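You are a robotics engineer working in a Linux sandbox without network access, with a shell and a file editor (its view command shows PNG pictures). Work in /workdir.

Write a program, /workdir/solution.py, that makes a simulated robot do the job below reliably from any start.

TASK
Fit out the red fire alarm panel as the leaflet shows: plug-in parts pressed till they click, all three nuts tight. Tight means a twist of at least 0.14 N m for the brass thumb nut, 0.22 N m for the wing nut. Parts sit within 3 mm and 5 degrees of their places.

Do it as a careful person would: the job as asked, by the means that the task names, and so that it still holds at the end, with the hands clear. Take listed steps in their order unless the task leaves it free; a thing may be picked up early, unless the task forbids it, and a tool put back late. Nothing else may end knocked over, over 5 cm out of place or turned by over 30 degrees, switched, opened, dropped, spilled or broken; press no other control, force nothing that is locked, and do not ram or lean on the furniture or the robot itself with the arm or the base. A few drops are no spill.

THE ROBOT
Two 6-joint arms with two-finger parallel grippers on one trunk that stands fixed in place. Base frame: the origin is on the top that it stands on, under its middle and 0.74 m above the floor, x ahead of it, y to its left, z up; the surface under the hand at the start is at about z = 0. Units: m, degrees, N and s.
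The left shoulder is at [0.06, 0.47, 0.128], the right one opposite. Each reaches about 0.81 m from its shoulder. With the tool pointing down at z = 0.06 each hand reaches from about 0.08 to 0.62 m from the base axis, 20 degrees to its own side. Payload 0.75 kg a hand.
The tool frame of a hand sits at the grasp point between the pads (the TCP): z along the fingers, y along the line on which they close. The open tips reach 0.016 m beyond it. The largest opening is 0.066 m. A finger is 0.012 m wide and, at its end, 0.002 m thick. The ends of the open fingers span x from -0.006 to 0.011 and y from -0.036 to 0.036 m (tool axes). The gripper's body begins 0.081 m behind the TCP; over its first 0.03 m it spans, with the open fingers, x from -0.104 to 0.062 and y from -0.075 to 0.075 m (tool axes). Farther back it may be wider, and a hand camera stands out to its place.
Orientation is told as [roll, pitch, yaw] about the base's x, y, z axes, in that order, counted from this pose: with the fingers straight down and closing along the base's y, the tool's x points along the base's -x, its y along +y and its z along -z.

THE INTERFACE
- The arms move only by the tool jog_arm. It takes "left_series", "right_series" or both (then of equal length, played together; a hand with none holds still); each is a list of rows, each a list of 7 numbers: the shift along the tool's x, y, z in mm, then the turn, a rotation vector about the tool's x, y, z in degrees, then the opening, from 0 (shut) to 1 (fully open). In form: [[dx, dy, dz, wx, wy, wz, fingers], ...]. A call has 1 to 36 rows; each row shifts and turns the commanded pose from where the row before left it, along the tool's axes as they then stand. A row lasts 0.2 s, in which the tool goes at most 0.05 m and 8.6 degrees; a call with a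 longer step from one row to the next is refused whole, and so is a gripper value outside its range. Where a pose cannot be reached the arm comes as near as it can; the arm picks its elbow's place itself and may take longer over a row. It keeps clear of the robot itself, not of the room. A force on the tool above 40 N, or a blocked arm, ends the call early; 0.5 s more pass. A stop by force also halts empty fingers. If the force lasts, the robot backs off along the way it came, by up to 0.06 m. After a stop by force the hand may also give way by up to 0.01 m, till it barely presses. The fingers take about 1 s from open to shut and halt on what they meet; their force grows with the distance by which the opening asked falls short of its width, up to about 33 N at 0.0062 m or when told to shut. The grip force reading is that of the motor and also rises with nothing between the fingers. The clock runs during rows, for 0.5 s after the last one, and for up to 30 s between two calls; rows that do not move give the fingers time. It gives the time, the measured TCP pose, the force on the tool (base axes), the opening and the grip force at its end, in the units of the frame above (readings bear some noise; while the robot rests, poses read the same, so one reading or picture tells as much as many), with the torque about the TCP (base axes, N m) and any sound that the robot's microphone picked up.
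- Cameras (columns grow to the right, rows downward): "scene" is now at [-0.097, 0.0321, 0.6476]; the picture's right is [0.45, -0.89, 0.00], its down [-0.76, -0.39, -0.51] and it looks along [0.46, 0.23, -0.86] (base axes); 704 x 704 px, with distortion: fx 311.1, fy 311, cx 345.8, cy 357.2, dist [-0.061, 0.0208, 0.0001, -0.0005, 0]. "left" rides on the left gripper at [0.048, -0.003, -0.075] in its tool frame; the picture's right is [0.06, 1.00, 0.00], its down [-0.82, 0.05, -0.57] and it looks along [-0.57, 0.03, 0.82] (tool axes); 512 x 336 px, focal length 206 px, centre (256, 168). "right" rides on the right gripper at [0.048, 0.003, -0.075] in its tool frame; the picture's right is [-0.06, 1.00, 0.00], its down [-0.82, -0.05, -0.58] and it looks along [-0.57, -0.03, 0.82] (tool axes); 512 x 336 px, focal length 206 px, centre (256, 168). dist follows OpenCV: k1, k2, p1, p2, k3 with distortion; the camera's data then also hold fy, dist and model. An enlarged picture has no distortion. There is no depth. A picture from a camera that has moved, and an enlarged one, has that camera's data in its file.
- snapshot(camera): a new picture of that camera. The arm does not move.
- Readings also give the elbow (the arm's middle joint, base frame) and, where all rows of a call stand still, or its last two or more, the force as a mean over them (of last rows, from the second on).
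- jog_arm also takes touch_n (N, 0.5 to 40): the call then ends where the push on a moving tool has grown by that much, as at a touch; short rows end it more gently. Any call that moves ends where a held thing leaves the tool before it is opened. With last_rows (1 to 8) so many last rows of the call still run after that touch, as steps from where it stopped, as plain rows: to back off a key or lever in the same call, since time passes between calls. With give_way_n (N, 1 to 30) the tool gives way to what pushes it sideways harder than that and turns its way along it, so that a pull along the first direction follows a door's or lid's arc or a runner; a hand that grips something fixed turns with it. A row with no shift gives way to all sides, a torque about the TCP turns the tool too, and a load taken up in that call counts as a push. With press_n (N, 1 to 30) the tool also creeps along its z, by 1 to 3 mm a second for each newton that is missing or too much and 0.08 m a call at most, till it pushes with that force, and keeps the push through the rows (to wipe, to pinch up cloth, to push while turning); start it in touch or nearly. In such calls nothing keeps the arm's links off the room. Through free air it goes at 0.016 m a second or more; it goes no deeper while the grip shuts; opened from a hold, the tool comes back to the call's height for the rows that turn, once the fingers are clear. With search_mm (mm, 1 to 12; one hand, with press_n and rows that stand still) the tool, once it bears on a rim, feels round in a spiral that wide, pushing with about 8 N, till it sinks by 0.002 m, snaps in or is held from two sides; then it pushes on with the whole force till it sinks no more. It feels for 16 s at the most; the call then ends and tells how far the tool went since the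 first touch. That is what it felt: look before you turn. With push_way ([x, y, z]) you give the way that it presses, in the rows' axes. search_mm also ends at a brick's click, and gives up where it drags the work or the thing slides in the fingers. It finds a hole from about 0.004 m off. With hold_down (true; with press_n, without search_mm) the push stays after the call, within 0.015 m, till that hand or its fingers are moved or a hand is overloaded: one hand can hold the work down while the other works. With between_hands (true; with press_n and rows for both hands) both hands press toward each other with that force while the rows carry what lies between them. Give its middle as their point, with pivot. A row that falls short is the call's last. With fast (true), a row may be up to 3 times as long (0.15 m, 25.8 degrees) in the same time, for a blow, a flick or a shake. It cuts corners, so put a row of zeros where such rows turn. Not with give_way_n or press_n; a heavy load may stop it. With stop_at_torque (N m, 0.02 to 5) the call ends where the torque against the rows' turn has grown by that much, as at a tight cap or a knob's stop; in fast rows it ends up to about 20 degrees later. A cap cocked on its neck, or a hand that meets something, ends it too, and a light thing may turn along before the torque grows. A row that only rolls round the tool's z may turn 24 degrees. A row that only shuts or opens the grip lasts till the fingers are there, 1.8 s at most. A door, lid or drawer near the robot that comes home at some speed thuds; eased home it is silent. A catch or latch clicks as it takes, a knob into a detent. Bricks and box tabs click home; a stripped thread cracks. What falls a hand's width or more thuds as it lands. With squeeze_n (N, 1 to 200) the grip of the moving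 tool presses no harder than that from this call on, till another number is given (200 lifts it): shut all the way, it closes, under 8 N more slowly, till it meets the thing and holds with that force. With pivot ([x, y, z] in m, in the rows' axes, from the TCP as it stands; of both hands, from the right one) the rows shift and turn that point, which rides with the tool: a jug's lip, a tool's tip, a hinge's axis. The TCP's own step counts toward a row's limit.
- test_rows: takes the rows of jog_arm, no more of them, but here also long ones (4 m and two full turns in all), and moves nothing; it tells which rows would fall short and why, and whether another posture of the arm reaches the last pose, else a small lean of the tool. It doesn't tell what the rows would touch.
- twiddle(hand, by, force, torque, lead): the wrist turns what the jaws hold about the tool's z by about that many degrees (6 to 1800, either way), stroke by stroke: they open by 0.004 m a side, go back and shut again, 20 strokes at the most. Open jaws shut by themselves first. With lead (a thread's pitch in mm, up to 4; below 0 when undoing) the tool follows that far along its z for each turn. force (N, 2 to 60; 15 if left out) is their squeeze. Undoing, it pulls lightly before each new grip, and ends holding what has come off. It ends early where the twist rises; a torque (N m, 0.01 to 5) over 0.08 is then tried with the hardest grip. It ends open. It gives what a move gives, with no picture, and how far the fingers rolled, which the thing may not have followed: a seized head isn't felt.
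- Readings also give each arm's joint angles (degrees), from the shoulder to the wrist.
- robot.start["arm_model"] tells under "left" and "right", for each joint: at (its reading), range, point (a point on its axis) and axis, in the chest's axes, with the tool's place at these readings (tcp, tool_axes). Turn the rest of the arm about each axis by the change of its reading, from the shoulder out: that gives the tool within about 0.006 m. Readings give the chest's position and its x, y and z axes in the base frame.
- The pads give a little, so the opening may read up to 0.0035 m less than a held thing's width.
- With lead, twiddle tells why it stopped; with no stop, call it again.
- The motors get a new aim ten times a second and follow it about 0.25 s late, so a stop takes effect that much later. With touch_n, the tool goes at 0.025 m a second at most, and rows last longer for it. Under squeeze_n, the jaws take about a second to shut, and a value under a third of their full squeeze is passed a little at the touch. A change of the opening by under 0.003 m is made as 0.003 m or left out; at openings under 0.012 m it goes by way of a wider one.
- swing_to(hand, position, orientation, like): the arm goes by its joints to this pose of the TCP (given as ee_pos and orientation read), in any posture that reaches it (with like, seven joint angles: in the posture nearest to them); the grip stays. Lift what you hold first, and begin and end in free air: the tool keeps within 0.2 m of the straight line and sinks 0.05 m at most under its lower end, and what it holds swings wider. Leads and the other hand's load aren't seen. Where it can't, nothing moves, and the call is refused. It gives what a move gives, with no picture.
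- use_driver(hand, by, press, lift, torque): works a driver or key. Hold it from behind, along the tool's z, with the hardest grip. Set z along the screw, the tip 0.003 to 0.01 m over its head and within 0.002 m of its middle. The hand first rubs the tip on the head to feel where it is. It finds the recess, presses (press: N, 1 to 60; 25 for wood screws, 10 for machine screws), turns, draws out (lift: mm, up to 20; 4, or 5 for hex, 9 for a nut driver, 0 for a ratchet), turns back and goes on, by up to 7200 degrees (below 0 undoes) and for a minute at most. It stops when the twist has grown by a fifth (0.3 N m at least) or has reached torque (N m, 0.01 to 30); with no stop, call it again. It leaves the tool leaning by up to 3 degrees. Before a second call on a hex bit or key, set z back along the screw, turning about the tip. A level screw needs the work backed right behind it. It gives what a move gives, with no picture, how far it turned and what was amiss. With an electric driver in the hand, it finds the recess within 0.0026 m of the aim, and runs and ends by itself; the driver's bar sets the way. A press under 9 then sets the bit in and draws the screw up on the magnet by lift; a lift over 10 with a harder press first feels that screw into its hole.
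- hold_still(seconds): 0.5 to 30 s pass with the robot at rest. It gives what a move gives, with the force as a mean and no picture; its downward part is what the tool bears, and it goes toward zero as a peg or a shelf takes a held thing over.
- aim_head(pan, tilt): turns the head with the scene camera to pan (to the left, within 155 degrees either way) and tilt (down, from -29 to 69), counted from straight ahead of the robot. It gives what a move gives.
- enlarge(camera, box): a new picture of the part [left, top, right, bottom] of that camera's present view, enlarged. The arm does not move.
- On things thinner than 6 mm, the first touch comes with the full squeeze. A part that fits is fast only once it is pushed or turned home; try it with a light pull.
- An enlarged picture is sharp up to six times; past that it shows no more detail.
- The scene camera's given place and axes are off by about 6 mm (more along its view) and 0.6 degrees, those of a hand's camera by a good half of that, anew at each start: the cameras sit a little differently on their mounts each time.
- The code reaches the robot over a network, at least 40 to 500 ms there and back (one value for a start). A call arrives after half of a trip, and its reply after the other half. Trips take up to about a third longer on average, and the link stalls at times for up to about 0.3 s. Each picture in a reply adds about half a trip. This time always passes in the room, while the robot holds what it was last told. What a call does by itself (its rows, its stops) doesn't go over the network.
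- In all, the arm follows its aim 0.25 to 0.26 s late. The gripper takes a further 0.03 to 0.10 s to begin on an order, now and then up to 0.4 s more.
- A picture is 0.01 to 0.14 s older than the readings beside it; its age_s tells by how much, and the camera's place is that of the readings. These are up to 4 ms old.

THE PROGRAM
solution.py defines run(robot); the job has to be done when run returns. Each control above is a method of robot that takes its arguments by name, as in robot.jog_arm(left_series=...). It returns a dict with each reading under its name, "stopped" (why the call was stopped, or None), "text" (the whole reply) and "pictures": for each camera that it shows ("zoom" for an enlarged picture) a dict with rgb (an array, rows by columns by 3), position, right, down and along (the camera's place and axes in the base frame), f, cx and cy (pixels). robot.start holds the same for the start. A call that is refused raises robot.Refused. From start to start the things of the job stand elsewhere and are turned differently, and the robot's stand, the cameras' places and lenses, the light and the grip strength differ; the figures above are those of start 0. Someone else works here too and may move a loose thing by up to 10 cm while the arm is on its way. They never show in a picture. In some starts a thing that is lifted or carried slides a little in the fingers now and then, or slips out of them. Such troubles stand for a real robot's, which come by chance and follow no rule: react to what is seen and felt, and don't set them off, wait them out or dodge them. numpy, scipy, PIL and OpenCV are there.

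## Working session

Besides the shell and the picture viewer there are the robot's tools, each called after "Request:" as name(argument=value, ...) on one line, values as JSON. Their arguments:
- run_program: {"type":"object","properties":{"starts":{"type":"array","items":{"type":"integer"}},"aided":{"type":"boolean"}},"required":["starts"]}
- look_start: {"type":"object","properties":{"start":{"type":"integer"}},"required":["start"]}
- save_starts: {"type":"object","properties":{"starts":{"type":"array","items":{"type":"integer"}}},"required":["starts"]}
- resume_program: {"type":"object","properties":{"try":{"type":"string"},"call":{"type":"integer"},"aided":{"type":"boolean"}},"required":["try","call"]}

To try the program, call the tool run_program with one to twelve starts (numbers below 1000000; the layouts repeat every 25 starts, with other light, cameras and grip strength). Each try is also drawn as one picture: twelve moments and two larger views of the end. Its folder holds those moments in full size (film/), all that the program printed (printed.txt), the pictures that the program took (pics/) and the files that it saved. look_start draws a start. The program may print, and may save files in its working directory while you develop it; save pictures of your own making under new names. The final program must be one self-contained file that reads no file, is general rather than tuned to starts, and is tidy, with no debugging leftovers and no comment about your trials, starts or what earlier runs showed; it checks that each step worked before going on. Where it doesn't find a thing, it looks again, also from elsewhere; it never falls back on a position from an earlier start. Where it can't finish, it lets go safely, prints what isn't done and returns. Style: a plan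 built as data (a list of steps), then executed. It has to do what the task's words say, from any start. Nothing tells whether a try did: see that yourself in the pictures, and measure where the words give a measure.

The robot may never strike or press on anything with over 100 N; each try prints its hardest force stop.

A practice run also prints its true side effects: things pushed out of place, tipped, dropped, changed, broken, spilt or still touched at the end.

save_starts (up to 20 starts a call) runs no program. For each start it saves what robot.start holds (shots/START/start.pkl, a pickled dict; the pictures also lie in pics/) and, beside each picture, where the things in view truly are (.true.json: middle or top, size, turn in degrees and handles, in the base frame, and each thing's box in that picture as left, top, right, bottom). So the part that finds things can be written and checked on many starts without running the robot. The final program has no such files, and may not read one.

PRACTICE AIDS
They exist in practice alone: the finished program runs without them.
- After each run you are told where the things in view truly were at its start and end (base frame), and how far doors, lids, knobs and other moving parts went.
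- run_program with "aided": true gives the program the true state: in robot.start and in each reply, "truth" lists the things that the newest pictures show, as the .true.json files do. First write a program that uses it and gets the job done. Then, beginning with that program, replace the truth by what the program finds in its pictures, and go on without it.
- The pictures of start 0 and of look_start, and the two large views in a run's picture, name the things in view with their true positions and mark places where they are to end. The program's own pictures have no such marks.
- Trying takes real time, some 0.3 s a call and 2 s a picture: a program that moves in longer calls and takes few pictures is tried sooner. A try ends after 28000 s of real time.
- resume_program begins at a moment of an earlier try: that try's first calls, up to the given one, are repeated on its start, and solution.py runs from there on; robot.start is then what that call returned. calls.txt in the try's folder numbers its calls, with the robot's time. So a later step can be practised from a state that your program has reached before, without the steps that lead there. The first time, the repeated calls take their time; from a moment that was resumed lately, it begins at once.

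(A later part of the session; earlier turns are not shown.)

View /workdir/tmp/b.jpg

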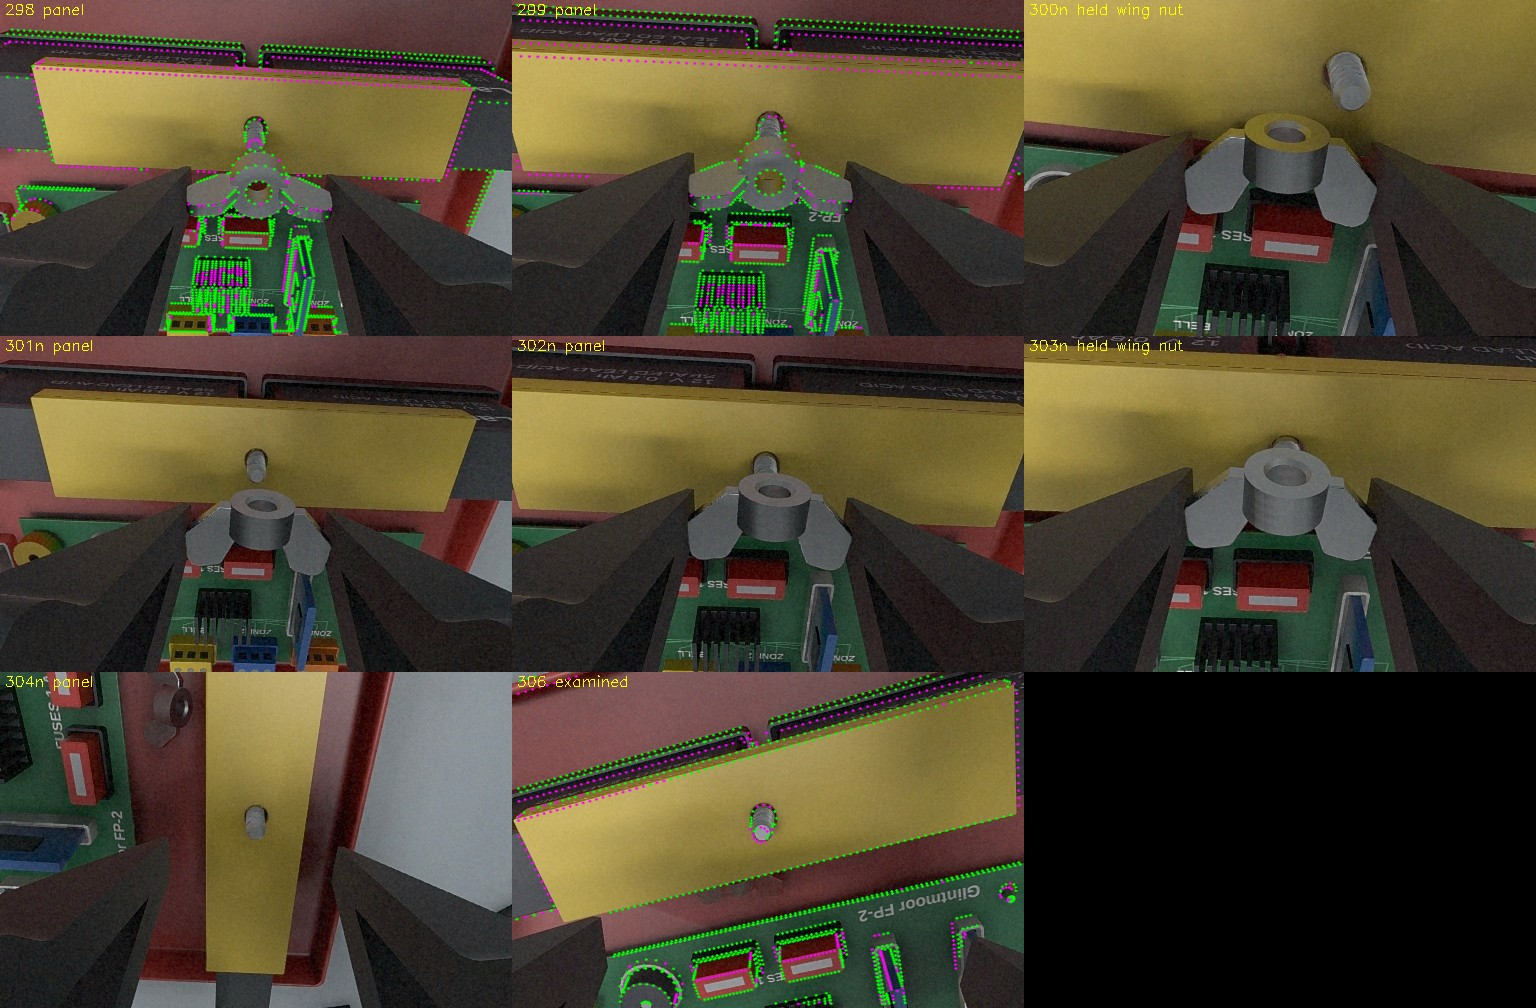

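View /workdir/tmp/a.jpg

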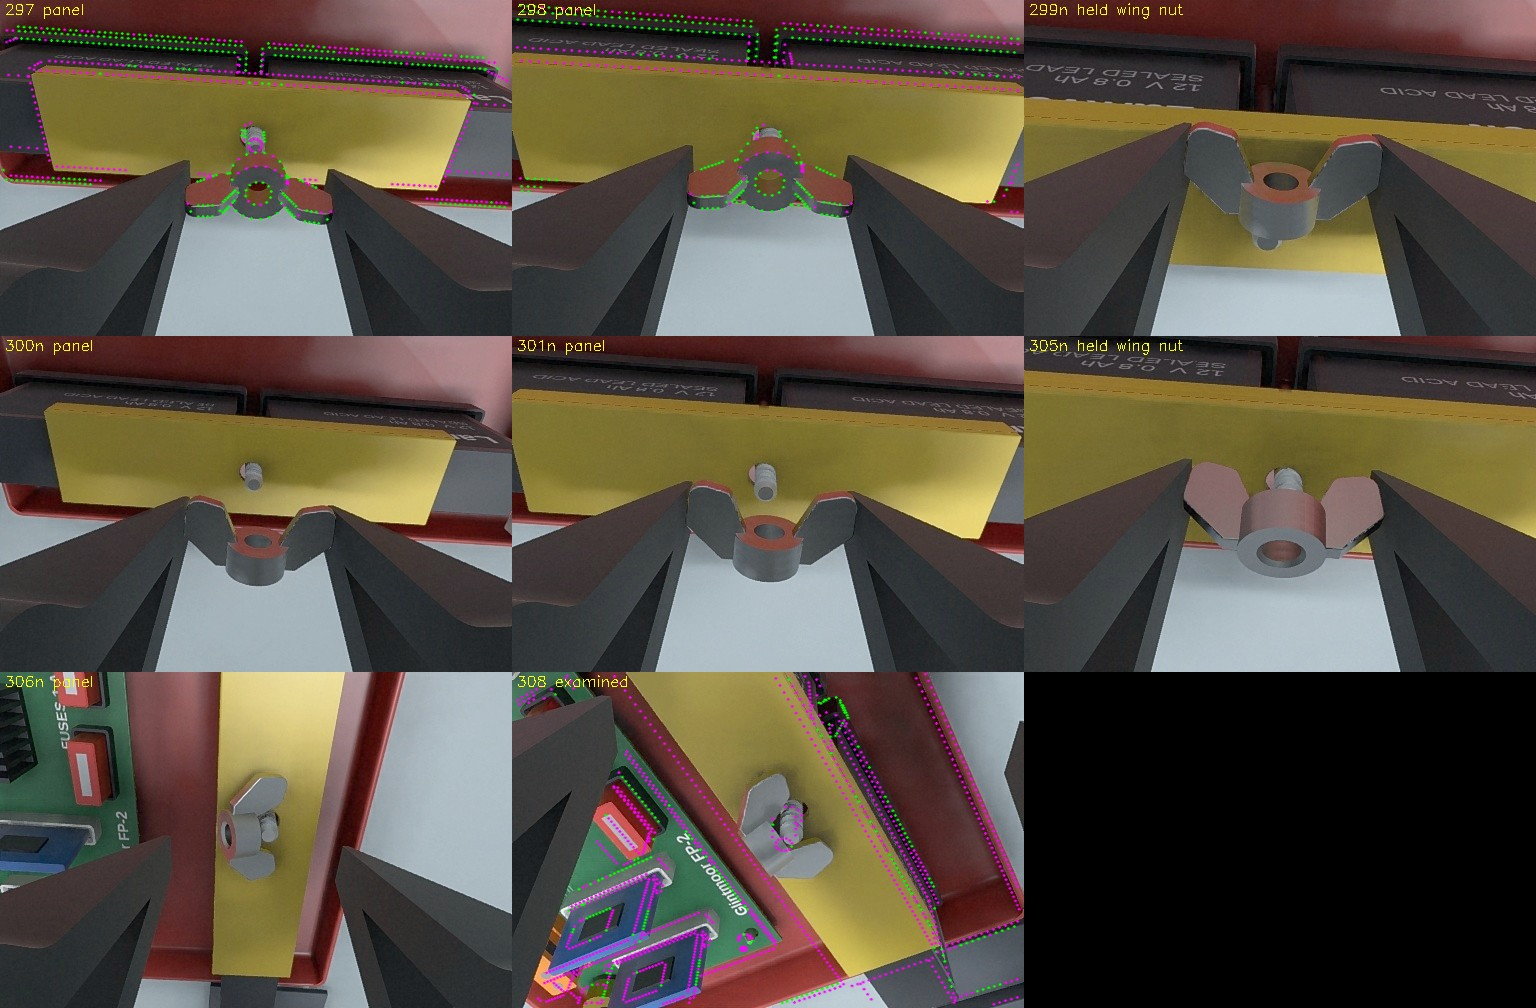

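```bash
cd /workdir; grep -n -A12 "^WING_NUT" src/c_models.py | cut -c1-200; for d in runs/020_* runs/021_* runs/023_*; do echo "$d: $(awk '/^STEP 19/{p=1} p&&/\* insert/{q=1} q&&/panel|felt|entered|TROUBLE|seated/{print; if(/seated|TROUBLE/)exit}' $d/trace.txt | sed 's/(None.*//; s/(.stopped.*//; s/#[0-9]*//; s/  */ /g' | tr '\n' '|' | cut -c1-330)"; done; awk '/^STEP 19/{p=1} p&&/\* insert/{q=1} q' runs/023_start37/trace.txt | head -22 | cut -c1-200
```

```text
runs/020_start0:  panel [(0.68, 333), (0.77, 136)] [-0.7 0.5 0.8 0. -0. -0.2]| panel [(0.74, 366), (0.71, 221)] [ 0.1 -0.3 0.4 0.1 -0.1 -0. ]| entered h 6.7 tilt 15| seated [0.64] [0. 0. 6.4] 0.1 lean [0.3]|
runs/020_start1: 
runs/020_start11:  panel [(0.67, 200), (0.89, 11)] [ 0.2 1. 0. 0. -0. -0.2]| panel [(0.64, 220), (0.89, 11)] [-0. 0.1 -0.2 0. -0. -0. ]| entered h 7.5 tilt 16| seated [0.61] [0. 0. 6.5] 0.4 lean [0.3]|
runs/020_start3: 
runs/020_start5:  panel [(0.61, 331), (0.52, 267)] [ 0.9 -0.2 0.5 0.1 0.1 0.6]| panel [(0.51, 641), (0.46, 525)] [ 0.3 -0.1 0.4 -0. 0.2 0. ]| entered h 8.0 tilt 16| seated [0.79] [0. 0. 7.1] 0.8 lean [0.1]|
runs/020_start6:  panel [(0.29, 328), (0.29, 329), (0.27, 326), (0.34, 269)] [ 1.5 -0. 0.4 0.1 -0. 0.2]| panel [(0.33, 576), (0.33, 576), (0.32, 439), (0.31, 498)] [ 0.2 0.1 -0. 0. -0.1 -0.1]| entered h 7.2 tilt 1| seated [0.62] [0. 0. 6.2] -0.2 lean [0.2]|
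runs/020_start7:  panel [(0.69, 256), (0.33, 66)] [-0.7 -0.4 -0.3 0. -0. 0.1]| panel [(0.64, 515), (0.3, 187)] [-0.2 0.2 -0.6 0.1 -0.1 -0. ]| entered h 8.1 tilt 45| seated [0.64] [0. 0. 7.4] -0.1 lean [0.1]|
runs/020_start8:  panel [(0.47, 285), (0.37, 157)] [ 1.7 0.4 -0.3 0.2 -0.1 -0.1]| panel [(0.58, 444), (0.37, 214)] [ 1. -0.1 3.7 -0.1 0.4 0. ]| entered h 3.3 tilt 15| seated [0.72] [0. 0. 3.9] -0.7 lean [0.2]|
runs/020_start9:  panel [(0.76, 169), (0.8, 22)] [ 0.3 -0.1 0.2 0. -0. 0. ]| panel [(0.75, 211), (0.84, 39)] [-0.2 -0.2 0.1 0. -0. 0.1]| entered h 6.8 tilt 15| seated [0.67] [0. 0. 6.7] -0.1 lean [0.2]|
runs/021_start12: 
runs/021_start13:  panel [(0.8, 83), (0.73, 19)] [-0.6 -0. 0. 0. -0. -0.2]| panel [(0.68, 154), (0.64, 31)] [ 0.1 0.2 -0.2 0. -0.1 -0.1]| entered h 7.6 tilt 30| seated [0.63] [0. 0. 8.1] 0.4 lean [0.1]|
runs/021_start14:  panel [(0.53, 305), (0.51, 278)] [-0.2 -0.3 0.7 0.1 0.2 -0. ]| panel [(0.44, 509), (0.42, 488)] [-0.2 0.1 0. 0.1 0.1 -0. ]|TROUBLE the right arm was stopped: stopped in row 1 (right hand): the held thing left the tool; the commanded pose is now the measured one []|
runs/021_start15: 
runs/021_start16:  panel [(0.33, 333), (0.33, 333), (0.33, 326), (0.31, 276)] [ 1.4 0.2 0.4 0. 0. -0.2]| panel [(0.34, 592), (0.34, 591), (0.35, 595), (0.35, 486)] [1.7 0.4 4.1 0.1 0.4 0.6]| entered h 3.6 tilt 0| panel [(0.61, 150), (0.88, 12)] [-2.9 -2.1 -0.5 -0.2 -0. -0.1]| seated [0.56] [-0.3 0.9 4. ] 1.3 lean [0.2]|
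runs/021_start17:  panel [(0.36, 323), (0.36, 323), (0.36, 323), (0.25, 276)] [ 0.4 -0.4 0.5 -0. 0. 0.1]| panel [(0.35, 594), (0.35, 593), (0.35, 595), (0.34, 485)] [2.1 0.8 3.1 0.1 0.3 0. ]| entered h 3.4 tilt 2| seated [0.6] [0. 0. 3.1] 0.1 lean [0.1]|
runs/021_start18:  panel [(0.71, 216), (0.71, 98)] [-0.1 0.2 0.1 0.2 -0.1 -0.4]| panel [(0.7, 328), (0.73, 181)] [-0.1 -0.2 0.1 0.2 -0.1 0. ]| entered h 8.4 tilt 43| seated [0.68] [0. 0. 7.3] 0.5 lean [0.2]|
runs/021_start19: 
runs/021_start20:  panel [(0.51, 17), (0.53, 17)] [ 0.9 -0.1 0.3 0. 0. -0. ]| panel [(0.53, 28), (0.53, 28)] [ 1.4 0. -0.2 -0. 0. -0.1]| panel [(0.48, 28), (0.53, 28)] [ 2.3 0.1 -0.5 -0. -0. -0.1]| panel [(0.61, 28), (0.61, 28)] [ 0.2 0.1 0.2 0. 0. -0. ]|TROUBLE the left arm was stopped: stopped in row 3 (left hand): the held thing left the tool;
runs/021_start21:  panel [(0.57, 337), (0.53, 201)] [-0.4 -0.1 0.2 -0.1 0.1 -0. ]| panel [(0.56, 483), (0.54, 259)] [ 0. 0. 0.1 0. 0. -0. ]| entered h 7.3 tilt 16| seated [0.62] [ 0. -0. 7.6] 0.4 lean [0.1]|
runs/021_start22:  panel [(0.36, 362), (0.36, 362), (0.36, 362), (0.35, 283)] [ 1.7 -0.1 0.3 -0. 0.1 -0.6]| panel [(0.4, 614), (0.4, 615), (0.32, 481), (0.41, 492)] [1.6 0.2 3.8 0.1 0.4 0.5]| entered h 3.5 tilt 0| panel [(0.63, 143), (0.93, 12)] [-3.1 -2.1 -0.9 -0.2 -0.1 0.1]| seated [0.58] [-0. 0.5 4.3] -0.1 lean [0.2]|
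runs/021_start23:  panel [(0.53, 289), (0.46, 149)] [-2.1 -0.1 1.4 0.2 0.2 0.1]| panel [(0.54, 414), (0.47, 203)] [ 0.5 -0.2 -0.4 0.2 0.2 -0.3]| entered h 6.1 tilt 15| seated [0.61] [0. 0. 7.] 0.4 lean [0.2]|
runs/023_start24:  panel [(0.68, 227), (0.78, 98)] [-0.6 0.5 0.3 -0.1 -0.1 0.1]| panel [(0.65, 384), (0.78, 153)] [ 0. 0.1 -0.1 -0. -0. 0. ]| entered h 6.0 tilt 30| seated [0.66] [0. 0. 6.4] -0.4 lean [0.1]|
runs/023_start27: 
runs/023_start32:  panel [(0.68, 276), (0.34, 75)] [-0.7 0. -0.5 -0. -0. 0. ]| panel [(0.64, 521), (0.27, 174)] [-0.1 0. -0.3 0. -0. -0. ]| entered h 6.5 tilt 45| seated [0.64] [0. 0. 6.3] 0.2 lean [0.1]|
runs/023_start33: 
runs/023_start37:  panel [(0.6, 295), (0.57, 272)] [-0.6 -0.3 0.5 0.1 0.1 0.1]| panel [(0.56, 516), (0.55, 490)] [ 0.3 -0.1 0.5 -0.1 0.2 0. ]| felt [ 7.7 -5.9 -2. -1. 0.1 4.4] |TROUBLE the wing nut did not enter its seat [0.26, 0.26, 0.27, 0.26]|
runs/023_start39:  panel [(0.55, 267), (0.53, 259)] [ 0.5 0. 0.7 0. 0.1 -0.1]| panel [(0.54, 493), (0.53, 482)] [-0.1 -0.1 0.1 0. 0. -0. ]| entered h 5.7 tilt 1| seated [0.59] [ 0. -0. 5.3] -0.9 lean [0.2]|
runs/023_start40:  panel [(0.61, 133), (0.61, 17)] [-0. -0.9 -0.4 -0. -0. -0.3]| panel [(0.68, 145), (0.44, 187)] [-0.2 -0.5 -0.2 0. 0. 0.1]| entered h 7.9 tilt 16| seated [0.6] [0. 0. 7.5] 0.1 lean [0.4]|
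runs/023_start41:  panel [(0.64, 297), (0.62, 275)] [-0.2 -0.3 1.1 -0.1 -0. 0.3]| panel [(0.65, 529), (0.63, 506)] [ 0.1 0.1 0.3 -0.1 0.1 -0. ]| entered h 6.2 tilt 0| seated [0.64] [0. 0. 5.4] -0.3 lean [0.3]|
runs/023_start42:  panel [(0.3, 295), (0.3, 295), (0.31, 253), (0.37, 266)] [ 1.5 0.4 0.4 0.1 -0. 0.1]| panel [(0.42, 557), (0.36, 396), (0.37, 395), (0.42, 487)] [ 0.1 0. 0. 0. -0.1 -0. ]| entered h 6.5 tilt 1| seated [0.56] [0. 0. 7.2] 0.5 lean [0.1]|
runs/023_start43:  panel [(0.66, 182), (0.69, 40)] [-1.1 -0.2 -0.1 0.1 0.1 0.1]| panel [(0.65, 296), (0.63, 58)] [ 0.2 0. -0.1 -0. 0. -0. ]| entered h 5.6 tilt 60| seated [0.61] [0. 0. 6.1] 1.5 lean [0.3]|
runs/023_start44:  panel [(0.69, 284), (0.31, 88)] [ 0.2 1.1 -0.4 -0. -0. -0.1]| panel [(0.66, 519), (0.31, 172)] [-0.1 -0. -0.2 0. -0. -0. ]| entered h 6.2 tilt 45| seated [0.67] [0. 0. 5.6] 0.1 lean [0.2]|
runs/023_start45:  panel [(0.37, 345), (0.37, 345), (0.37, 343), (0.48, 279)] [ 2.7 -0.5 0.9 0. 0. 0. ]| panel [(0.5, 571), (0.47, 498)] [ 0.8 0.4 3.7 0.4 0.3 -0. ]| felt [ 2.9 -1.3 -7.3 -0.2 -0.5 0.1] |TROUBLE the wing nut did not enter its seat [0.07, 0.14, 0.22, 0.16]|
 * insert
   2013s l n=12 d=[  4.6 330.8  65.1] err=[-1.2 -0.1  1.8 -0.1  0.2  0.1] F=[10.1 -6.8  2. ]   
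   2014s swing moved [ 0.3  0.  -0.1] bias was [-0.1  0.3  0.  -0.  -0.1 -0.2] 
  held #298 [0.63] [ 0.2  0.  -0.2 -0.5  0.7 -0.1] o=34.7
  panel #298 [(0.6, 295), (0.57, 272)] [-0.6 -0.3  0.5  0.1  0.1  0.1]
   2016s l n=3 d=[  1.1  -0.5 -15.7] err=[ 0.8 -0.5  0.7 -0.1  0.2 -0.2] F=[ 1.8 -0.6  7.4]   
  held #299 [0.61] [-0.   0.   0.2  0.   0.5 -0.1] o=34.7
  panel #299 [(0.56, 516), (0.55, 490)] [ 0.3 -0.1  0.5 -0.1  0.2  0. ]
   2017s l n=1 d=[-0.6  0.8 -2.6] err=[-0.   0.5 -0.1  0.1  0.  -0. ] F=[ 3.  -2.1  6.4]   
   2018s l n=1 d=[-1.2  0.2 -3. ] err=[-1.1  0.7 -0.5  0.1  0.2  0.1] F=[ 3.7 -1.1  5.7]   
   2019s l n=1 d=[ 0.5 -0.5 -0.2] err=[-0.6  0.2 -0.1 -0.   0.1  0.1] F=[0.5 0.2 5.4]   
   2020s l n=1 d=[ 0.8  1.1 -0.3] err=[ 0.2  1.2 -0.2  0.2  0.1  0.1] F=[-4.3  1.3  2.8]   
   2021s l n=1 d=[ 0.2 -0.2 -0.4] err=[ 0.4  1.  -0.3  0.1  0.1  0.1] F=[-3.3  3.7  3.1]   
   2021s l n=1 d=[-0.6 -1.1 -0.4] err=[-0.2 -0.  -0.4  0.   0.1  0.1] F=[-3.5  2.8  3.6]   
   2022s l n=1 d=[ 1.7 -0.7 -0.7] err=[ 1.5 -0.7  1.4 -0.3 -0.4  0.1] F=[ 1.1 -1.4 12.3]   
   2023s l n=1 d=[ 0.4 -0.1 -0.2] err=[ 1.9 -0.9  1.3 -0.2 -0.4  0.2] F=[ 1.4  0.8 12.3]   
   2024s l n=1 d=[ 0.  -0.1 -0.1] err=[ 1.9 -0.9  1.1 -0.3 -0.5 -0. ] F=[2.4 0.1 9.7]   
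   2025s l n=1 d=[-0.1  0.  -0. ] err=[ 1.8 -0.9  1.1 -0.3 -0.5 -0. ] F=[ 2.6 -0.3  9.9]   
   2026s l n=1 d=[ 1.6 -0.1 -1.5] err=[ 1.6 -0.1  1.   0.1 -0.4 -0.2] F=[ 1.8  2.3 13.4] push=2  
   2027s l n=1 d=[ 1.2  0.  -1.7] err=[ 1.2  0.   0.8 -0.  -0.1 -0.1] F=[-0.3  4.  13.3] push=2  
   2028s l n=1 d=[ 1.7  0.1 -1.3] err=[ 1.7  0.1  1.2 -0.  -0.3 -0.2] F=[ 1.4  3.5 14.2] push=2  
   2030s l n=1 d=[ 1.2 -0.1 -2.3] err=[ 1.2 -0.1  0.2  0.  -0.2 -0.1] F=[ 2.1  4.2 12.3] push=2  
```

```bash
cd /workdir; cat src/f_arm.py
```

```text
# ---------------------------------------------------------------------------
# The arms: soft joints with friction, whose readings are corrected by a calibration.
# ---------------------------------------------------------------------------

FULL_OPENING = 0.066
FRICTION = np.array([0.13, 0.49, 0.36, 0.14, 0.2, 0.15]) * DEG    # a moving joint trails its aim by this,
FRICTION_BY_SAG = np.array([0, 0.455, 0, 0, 0, 0])                # by this share of its sag
GIVE = np.array([0.4, 0.42, 0.27, 0.7, 0.8, 3.5]) * DEG           # and by this for each N m of load
LEAST_TURN = np.array([0.02, 0.04, 0.03, 0.05, 0.05, 0.12]) * DEG
COST_OF_TURNING_BACK = np.array([0.3, 8, 1.5, 0.5, 0.5, 0.1])
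ROW_LIMITS = np.array([0.0495, 8.5 * DEG])
MOST_ROWS = 36
HARDEST_PUSH = 37.0


class Trouble(Exception):
    """A step that did not work out."""


def zoom_box(pixel, half_height, width, height):
    """The part of a picture round a pixel, of the picture's own shape."""
    half = np.array([width / height, 1]) * np.clip(half_height, height / 12, height / 2)
    middle = np.clip(pixel, half, np.array([width, height]) - half)
    return [float(v) for v in (*(middle - half), *(middle + half))]


class Arm:
    ERRORS = np.r_[[5 * MM] * 3, [0.4 * DEG] * 2, [1 * DEG] * 3, [3 * DEG] * 3, [3.5 * MM] * 3, [0.35 * DEG] * 3]

    def __init__(self, robot, side):
        start = robot.start
        self.robot, self.side = robot, side
        self.given_shoulder = pose(np.add(start["chest position"], start["arm_model"][side]["point"][1]))
        self.lens = start["pictures"][side]
        self.bias, self.strain, self.pressure, self.clicked, self.shunned = np.zeros(6), 0.0, 0.0, False, []
        self.take(start)
        self.given_mount = inverse(self.read) @ camera_pose(self.lens)
        self.set_errors(np.zeros(len(self.ERRORS)))
        self.aim, self.aim_known, self.jaws = self.read, False, self.opening

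    def set_errors(self, errors):
        """Shift and lean of the shoulder, zeros of the joints, shift and turn of the camera's mount."""
        self.errors = errors
        self.shoulder = nudged(self.given_shoulder, np.r_[errors[:5], 0])
        self.zeros = errors[5:11]
        self.mount = nudged(self.given_mount, errors[11:])

    def camera(self, reading):
        return tool_pose(self.shoulder, reading + self.zeros) @ self.mount

    def error_rates(self, reading, point):
        """The step that each error gives to a thing at this point which is fixed to the camera."""
        q = reading + self.zeros
        tool = tool_pose(self.shoulder, q)
        joints = joint_rates(self.shoulder, q)
        joints[:3] += np.cross(joints[3:].T, point - tool[:3, 3]).T
        mount = lever(point - (tool @ self.mount)[:3, 3]) @ np.kron(np.eye(2), tool[:3, :3])
        return np.c_[lever(point - self.shoulder[:3, 3])[:, :5], joints, mount]

    @property
    def joints(self):
        return self.reading + self.zeros

    @property
    def twist(self):
        """The torque with which the wrist turns the tool about its own z."""
        return -float(self.torque @ self.read[:3, 2])

    @property
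    def tool(self):
        return tool_pose(self.shoulder, self.joints)

    def take(self, reply):
        axes = Rotation.from_euler("xyz", reply[self.side + "_orientation"], degrees=True).as_matrix() @ TOOL_DOWN
        self.set_read(pose(reply[self.side + "_ee_pos"], axes))
        self.opening = reply[self.side + "_opening"]
        self.force = np.array(reply.get(self.side + "_mean force", reply[self.side + "_force"]))
        self.torque = np.array(reply[self.side + "_ft_torque"])
        self.reply, self.lens_to_read = self.listen(reply), None

    def listen(self, reply):
        """Notes a part's snapping home, and its popping out again."""
        for sound in re.findall("snap|click|pop", " ".join(str(value) for key, value in reply.items() if "hear" in key)):
            self.clicked = sound != "pop"
        return reply

    def set_read(self, T):
        self.read, self.reading = T, joint_angles(self.given_shoulder, T)

    @staticmethod
    def sag(q):
        """How far above a joint its aim lies when friction plays no part."""
        upper_arm, forearm, hand = np.sin([q[1] + 0.2, q[1] + q[2], q[1] + q[2] + q[4]])
        return np.array([0, -0.51 - 1.08 * upper_arm - 0.19 * forearm - 0.14 * hand, -0.41 * forearm, 0, 0, 0]) * DEG

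    def friction(self, q):
        return FRICTION + FRICTION_BY_SAG * np.abs(self.sag(q))

    def slack(self):
        return joint_angles(self.given_shoulder, self.aim) - self.reading - self.sag(self.reading) - self.bias - self.strain

    def lose_aim(self):
        """After a call that has moved the commanded pose by itself."""
        self.aim, self.aim_known, self.strain, self.pressure = self.read, False, 0.0, 0.0

    def swing(self, q):
        """Goes to joints that are near by, after which the commanded pose is known exactly."""
        aim = tool_pose(self.given_shoulder, q - self.zeros + self.sag(q))
        angles = Rotation.from_matrix(aim[:3, :3] @ TOOL_DOWN).as_euler("xyz", degrees=True)
        like = np.insert(q * ((-1, 1, 1, -1, 1, -1) if self.side == "left" else 1) / DEG, 2, 0)
        try:
            self.take(self.robot.swing_to(hand=self.side, position=aim[:3, 3].tolist(), orientation=angles.tolist(),
                                          like=like.tolist()))
        except self.robot.Refused:
            return
        self.aim, self.aim_known, self.bias, self.strain, self.pressure = aim, True, np.zeros(6), 0.0, 0.0
        if self.reply["stopped"]:
            self.lose_aim()

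    def send(self, rows, **options):
        self.take(self.robot.jog_arm(**{self.side + "_series": rows}, **options))
        if self.reply["stopped"] or any("out of reach" in key for key in self.reply):
            self.lose_aim()
            return False
        return True

    def row(self, step=(0,) * 6):
        return [*map(float, step), float(np.clip(self.jaws / FULL_OPENING, 0, 1))]

    def holds(self, width, leeway=5):
        return max(width - leeway, 1.5) < self.opening / MM < width + 3

    def grip(self, jaws, **options):
        self.jaws = jaws
        self.send([self.row()] * 2, **options)

    def follow(self, path, push=None, learn=True, rest=1, loose=False, **options):
        """Takes the joints through a list of angles, one to a row, making up for friction and sag.

        push lists a force for each row which the tool is to exert there; loose leaves no pull on the joints.
        Tells whether all rows ran."""
        if not self.aim_known:
            self.swing(self.joints)
        start, slack = self.reading, self.slack()
        here, aim, rows, travel = start, self.aim, [], np.zeros(6)
        for i, q in enumerate(path):
            step = q - self.zeros - here
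            step = step * (np.abs(step) > LEAST_TURN)
            here, travel = here + step, np.where(step * travel < 0, 0, travel) + step
            slack = np.where(step != 0, np.sign(step) * self.friction(here), slack) * (not loose)
            strain = 0 if push is None else GIVE * (joint_rates(self.shoulder, q)[:3].T @ push[i])
            change = difference(tool_pose(self.given_shoulder, here + self.sag(here) + self.bias + slack + strain), aim)
            count = max(1, math.ceil(max(np.linalg.norm(change.reshape(2, 3), axis=1) / ROW_LIMITS)))
            for _ in range(count):
                local = (change.reshape(2, 3) @ aim[:3, :3]) / count
                rows.append(self.row([*local[0] / MM, *local[1] / DEG]))
                aim = aim @ pose(local[0], rotation(local[1]))
        rows += [self.row()] * rest
        if not all(self.send(rows[i:i + MOST_ROWS], **options) for i in range(0, len(rows), MOST_ROWS)):
            return False
        self.aim, self.strain, self.pressure = aim, strain, 0.0 if push is None else -push[-1][2]
        if learn and push is None:
            slid = (np.abs(travel) > 0.7 * DEG) | ((self.reading - start) * np.sign(travel) > 0.1 * DEG)
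            found, friction = self.slack(), self.friction(here)
            excess = np.where(slid, found - slack, found - np.clip(found, -friction, friction))
            self.bias = np.clip(self.bias + (0.6 if norm(change[:3]) < 6 * MM else 0.3) * excess, -DEG, DEG)
        return True

    def relax(self):
        """Takes the strain off the joints, so that the tool stays where it is when it lets go."""
        self.follow([self.joints], learn=False, loose=True)

    def roll(self, angle, stride=23 * DEG, **options):
        """Turns the last joint alone; tells whether it went all the way."""
        count = min(math.ceil(abs(angle) / stride), MOST_ROWS)
        done = self.send([self.row((0, 0, 0, 0, 0, angle / count / DEG))] * count, **options)
        self.aim = self.aim @ turn(z=angle * done)
        return done

    def steer(self, goal, point=None):
        """The joints for a small move; those with much friction turn back only where the others can't do it."""
        tool, slack = self.tool, self.slack()
        frame = lever(np.zeros(3) if point is None else point - tool[:3, 3])
        frame = frame / np.array([0.2 * MM, 0.2 * MM, 0.7 * MM, 0.35 * DEG, 0.35 * DEG, 0.25 * DEG])[:, None]
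        rates, miss = frame @ joint_rates(self.shoulder, self.joints), frame @ difference(goal, tool)
        choices = []
        for free in itertools.product((1,), (0, 1), (0, 1), (0, 1), (0, 1), (1,)):
            step = np.linalg.lstsq(rates * free, miss, rcond=1e-6)[0] * free
            choices.append((norm(rates @ step - miss) ** 2 + COST_OF_TURNING_BACK @ (step * slack < 0), step))
        return self.joints + min(choices, key=lambda c: c[0])[1]

    def is_at(self, goal, within, point=None):
        """Whether the tool, or a point that rides with it, is so near sideways; in height and turn it may be farther."""
        miss = lever(np.zeros(3) if point is None else point - self.tool[:3, 3]) @ difference(goal, self.tool)
        return norm(miss[:2]) < within and abs(miss[2]) < 2 * within and norm(miss[3:]) < within * 1.6 * DEG / MM

    def go(self, path, **options):
        if not self.follow(path, **options):
            raise Trouble(f"the {self.side} arm was stopped: {self.reply['stopped']}")

    def settle(self, goal, within, point=None, tries=5, learn=True):
        for _ in range(tries):
            if self.is_at(goal, within, point):
                return True
            self.go([self.steer(goal, point)], rest=0, learn=learn)
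        return self.is_at(goal, within, point)

    def lower(self, goal, hold, within, point=lambda: None, stride=2.5 * MM):
        """Sinks to a pose by steps that correct the miss sideways; waits at the height hold till that is small."""
        waits = stalls = 0
        while (left := self.tool[2, 3] - goal[2, 3]) > 0.7 * MM and stalls < 3:
            lined_up = waits > 5 or left < hold - 1.5 * MM or self.is_at(raised(goal, left), within, point())
            height = max(left - stride, 0 if lined_up else min(hold, left))
            self.go([self.steer(raised(goal, height), point())], rest=0, learn=height > hold - 0.5 * MM)
            waits += height > left - 0.7 * MM
            stalls += height <= left - 0.7 * MM < self.tool[2, 3] - goal[2, 3] - 0.4 * MM

    def line(self, goal, start=None, stride=0.025):
        """The joints along a straight move of the tool that slows at its end."""
        start = self.tool if start is None else start
        step = difference(goal, start)
        length, left = max(norm(step[:3]), norm(step[3:]) * 0.2, 1e-6), [0.0]
        while left[-1] + min(stride, 2.5 * MM + 1.5 * left[-1]) < length:
            left.append(left[-1] + min(stride, 2.5 * MM + 1.5 * left[-1]))
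        path = joint_angles(self.shoulder, np.array([nudged(start, step * (1 - d / length)) for d in left[::-1]]))
        if np.isnan(path).any():
            raise Trouble(f"out of the {self.side} arm's reach")
        return list(path)

    def slide(self, goal, stride=0.025, learn=True):
        self.go(self.line(goal, stride=stride), learn=learn)

    def press(self, force, depth=0.0):
        """Bears down with a force, and with that of an aim so much lower; gives how far the tool sank."""
        start = self.tool
        forces = np.linspace(self.pressure, force, 2 + int(abs(force - self.pressure) / 6))[1:]
        self.go([joint_angles(self.shoulder, shift(z=-depth) @ start)] * len(forces), push=-np.outer(forces, UP), rest=2)
        return start[2, 3] - self.tool[2, 3]

    def touch_down(self, most):
        """Sinks till the tool meets something, by so much at the most."""
        while most > 0 and not self.clicked:
            sunk = self.press(2, 2.5 * MM)
            most = most - sunk if sunk > 0.6 * MM else 0

    def press_home(self):
        """Bears down ever harder till there is a click, the arm is near its limit or the tool slips on."""
        floor = self.tool[2, 3] - 5 * MM
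        while not self.clicked and max(norm(self.force) + 1, self.pressure) < HARDEST_PUSH and self.tool[2, 3] > floor:
            self.press(self.pressure + np.clip(0.7 * (HARDEST_PUSH - norm(self.force)), 1, 5), MM)

    def feel_round(self):
        """Feels in a spiral for the hole that the held thing has missed."""
        self.send([self.row()] * 2, press_n=8, search_mm=3, push_way=(-self.read[2, :3]).tolist())
        self.swing(self.joints)

    def sweep(self, goal, start=None):
        """The joints along a move in which they all turn evenly."""
        start = self.joints if start is None else start
        probes = [tool_pose(self.shoulder, start + t * (goal - start)) for t in np.linspace(0, 1, 7)]
        steps = np.array([difference(a, b) for a, b in zip(probes[1:], probes)]).reshape(-1, 2, 3)
        count = max(1, math.ceil(6 * (np.linalg.norm(steps, axis=2) / ROW_LIMITS).max() / 0.93))
        return [start + (goal - start) * (i + 1) / count for i in range(count)]

    def look(self, point=None, radius=None, screens=()):
        """A picture from the hand's camera: the whole view, or so far round a point."""
        if point is None:
            picture = self.listen(self.robot.snapshot(camera=self.side))["pictures"][self.side]
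        else:
            wide = View(self.lens, self.camera(self.reading))
            box = zoom_box(wide.pixels(point), wide.f * radius / wide.depth(point), wide.width, wide.height)
            picture = self.listen(self.robot.enlarge(camera=self.side, box=box))["pictures"]["zoom"]
        lens = camera_pose(picture)
        if self.lens_to_read is None:
            self.lens_to_read = inverse(lens) @ self.read
        self.set_read(lens @ self.lens_to_read)
        fingers = finger_screen(round(self.opening / MM))
        view = View(picture, self.camera(self.reading), [(fingers, self.tool), *screens])
        view.reading = self.reading
        return view
```

```bash
cd /workdir; cat src/c_models.py | sed -n 1,125p
```

```text
# ---------------------------------------------------------------------------
# The things of the job. A part's origin is the middle of its underside as it sits in the panel.
# ---------------------------------------------------------------------------

RED, PINK, BLACK, SLATE = (150, 40, 38), (170, 85, 85), (24, 22, 24), (62, 62, 65)
WHITE, GREY, STEEL, BRASS = (215, 215, 215), (128, 132, 136), (110, 105, 105), (150, 115, 30)
ORANGE, BLUE, YELLOW, GREEN = (205, 100, 30), (50, 100, 190), (200, 160, 30), (45, 115, 65)
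UNLINED = dict(rims=(False, False), sides=False)
TOP_RIM = dict(rims=(False, True), sides=False)

STUDS = ((-114, 79), (74, 7))
PINS = ((-114, 3), (74, 71))
TALL_STUD = (-32, -62)

UPRIGHT, ON_SIDE = np.eye(4), turn(y=90 * DEG)
ON_FRONT, ON_WINGS, ON_HEAD = (turn(x=angle * DEG) for angle in (90, 119, 180))


def spans(rows):
    """Middles and half sizes of boxes given as (x from, x to, y from, y to, z from, z to) in millimetres."""
    ends = np.array(rows, float).reshape(-1, 3, 2) * MM
    return np.c_[ends.mean(2), np.abs(ends[..., 1] - ends[..., 0]) / 2]


def span(x, y, length, width, low, high):
    return x - length / 2, x + length / 2, y - width / 2, y + width / 2, low, high


class Kind:
    """What all things of one sort share.

    tint: brightness, red less green and green less blue, against the bench's, and how much the first may vary.
    hull: the boxes that it fills. turns: how many times it looks alike in a full turn about its z.
    rests: the ways it may lie, the usual one first. grips: (axis, width, spots) by which it may be held.
    marks: solids that tell the faces of a plain block apart. close: its solids for close views, if they differ."""

    def __init__(self, name, solids, tint, hull=None, turns=1, rests=(UPRIGHT,), grips=(), marks=(), close=(), spacing=1.5, dye=None):
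        self.name, self.tint, self.turns, self.rests, self.grips = name, np.array(tint), turns, rests, grips
        self.shape, self.marked = Shape(solids, spacing, dye), bool(marks)
        self.close = Shape([*(close or solids), *marks], spacing) if marks or close else self.shape
        self.middle, self.size = self.shape.middle, self.shape.size
        self.hull = np.r_[self.middle, self.size / 2][None] if hull is None else spans(hull)
        self.likenesses = np.array([turn(z=2 * math.pi * i / turns) for i in range(turns)])
        self.corners = np.vstack([solid.corners for solid in solids])

    def resting(self, axes, x, y, ground):
        """The pose with these axes whose middle is over a spot, and whose lowest corner is on the ground."""
        R = axes[:3, :3]
        return pose(np.r_[(x, y) - (R @ self.middle)[:2], ground - (self.corners @ R[2]).min()], R)


def finger_solids(opening, margin=0.0):
    solids = []
    for side in (-1, 1):
        def section(z, back, front, thick):
            inner = opening / 2 + 0.1 + (16 - z) * 0.095
            corners = ((back - margin, -margin), (front + margin, -margin),
                       (front + margin, thick + margin), (back - margin, thick + margin))
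            return [(x, side * (inner + y), z) for x, y in corners]
        tip, knee = section(16 + margin, -1, 9.1, 1.7), section(-34, -18.3, 19, 18.85)
        solids.append(Solid(tip, knee, BLACK, rims=(True, False), sides=(0, 2)))
        if margin:
            solids += [Solid(knee, section(-48, -22, 31, 22), BLACK),
                       Solid(section(-48, -22, 31, 22), section(-62, -24, 31, 22), BLACK)]
    return solids


@functools.lru_cache(maxsize=None)
def finger_screen(opening):
    return Shape(finger_solids(opening, 1.0), 50)


def case_kind():
    rim, faint_rim = (collar(0, 0, 300, 220, 1, 29.8, 3, RED, bevel=1.2, sides=sides) for sides in ((1, 2), False))
    solids = box(0, 0, 296, 216, 0, 6, PINK, **UNLINED)
    hull = [span(0, 0, 300, 220, 0, 6), span(*TALL_STUD, 6, 6, 6, 84), span(113, -60, 27, 39.5, 6, 42),
            *(span(x, 0, 3, 220, 0, 30) for x in (-148.5, 148.5)), *(span(0, y, 300, 3, 0, 30) for y in (-108.5, 108.5)),
            span(-32, -62, 213, 32, 6, 16), span(118, 52, 46, 88, 6, 16)]
    for x, y in itertools.product((-55, 15), (13, 73)):
        solids += rod(x, y, 8.2, 6, 16.2, (STEEL, WHITE), corners=16, **TOP_RIM)
    for places, top, tip, taper in ((STUDS, 27.1, 3.3, 1), (PINS, 24.3, 2.4, 4)):
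        for x, y in places:
            solids += rod(x, y, 11.2, 6, 16.2, ((90, 25, 10), BRASS), corners=6, start=30 * DEG, **TOP_RIM)
            solids += rod(x, y, 4.8, 16.2, top - taper, STEEL, corners=12, rims=(False, False))
            solids += rod(x, y, 4.8, top - taper, top, (STEEL, WHITE), tip=tip, corners=12, **TOP_RIM)
            hull.append(span(x, y, 5, 5, 6, top))
    solids += rod(*TALL_STUD, 5.4, 6, 70, RED, corners=16, **UNLINED)
    solids += rod(*TALL_STUD, 6, 70, 83, STEEL, corners=16, rims=(False, False))
    solids += rod(*TALL_STUD, 6, 83, 84, (STEEL, WHITE), tip=4.2, corners=12, **TOP_RIM)
    for x in (-87, 23):
        solids += collar(x, -62, 102.9, 31.9, 6, 16, 2.8, (BLACK, SLATE))
    solids += collar(118, 52, 46.1, 88.1, 6, 15.9, 3.5, ((140, 65, 62), (170, 170, 170)), lead=1.7, sides=(1, 2))
    solids += box(113, -60, 27.2, 39.5, 6, 36.1, (BLACK, SLATE)) + collar(113, -60, 26.4, 38.8, 36.1, 42.1, 2, (BLACK, SLATE))
    return Kind("case", rim + solids, (-0.35, 0.81, 0.04, 0.3), hull, close=faint_rim + solids, spacing=2.5)


def board_kind():
    solids = box(0, 0, 210, 99.8, 0, 2, ((40, 100, 55), (70, 125, 85)), sides=False)
    hull = [span(0, 0, 210, 100, 0, 2), span(0, 0, 30, 20, 2, 28), span(60, -32, 27, 27, 2, 7)]
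    for x, y in STUDS + PINS:
        solids += rod(x + 20, y - 43, 6.4, 1.9, 2.02, (50, 50, 50), corners=12, **TOP_RIM)
    sockets = [(x, 36, 28.8, 17.8, 10, 2.15, colour, 0.9) for x, colour in zip((-57, -19, 19, 57), (ORANGE, BLUE, YELLOW, WHITE))]
    sockets += [(x, -8, 9.8, 49.8, 12, 2.7, WHITE, 1.45) for x in (-76, -42)]
    sockets += [(x, 2, 19.65, 24.65, 8, 2.1, ((45, 45, 47), (95, 95, 98)), 1) for x in (42, 74)]
    sockets += [(x, -36, 28.6, 14.6, 9, 2, (BLACK, SLATE), 1) for x in (-12, 24)]
    for x, y, length, width, top, wall, colour, lead in sockets:
        solids += collar(x, y, length, width, 2, top, wall, colour, lead)
        hull.append(span(x, y, length, width, 2, top))
    solids += ring(60, -32, 27, 2, 7.2, 2.2, WHITE, 1)
    for i in range(-3, 4):
        solids += box(i * 28 / 6, 0, 2, 20, 2, 28, ((15, 15, 15), (50, 50, 52)))
    solids += box(0, 0, 29.8, 19.8, 2, 5, (15, 15, 15), **UNLINED)
    return Kind("circuit board", solids, (-0.5, -0.42, 0.27, 0.4), hull, spacing=2.0,
                grips=((0, 30, ((0, 0, 14),)), (1, 20, ((0, 0, 14),))))


def mat_kind():
    solids, hull = box(0, 0, 216, 268, 0, 6, (75, 78, 82), 1), [span(0, 0, 216, 268, 0, 6)]
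    pockets = [(x, -99, 28.4, 17, 11) for x in (-78, -26, 26, 78)] + [(x, -41, 28.4, 14, 11) for x in (26, 78)]
    for x, y, length, width, top in pockets + [(x, 75, 8.6, 49.7, 15.7) for x in (-78, -26)]:
        solids += collar(x, y, length, width, 6, top, 1.5, (BLACK, SLATE))
        hull.append(span(x, y, length, width, 6, top))
    return Kind("mat", solids, (-0.44, -0.03, -0.05, 0.12), hull, spacing=4.0)
```

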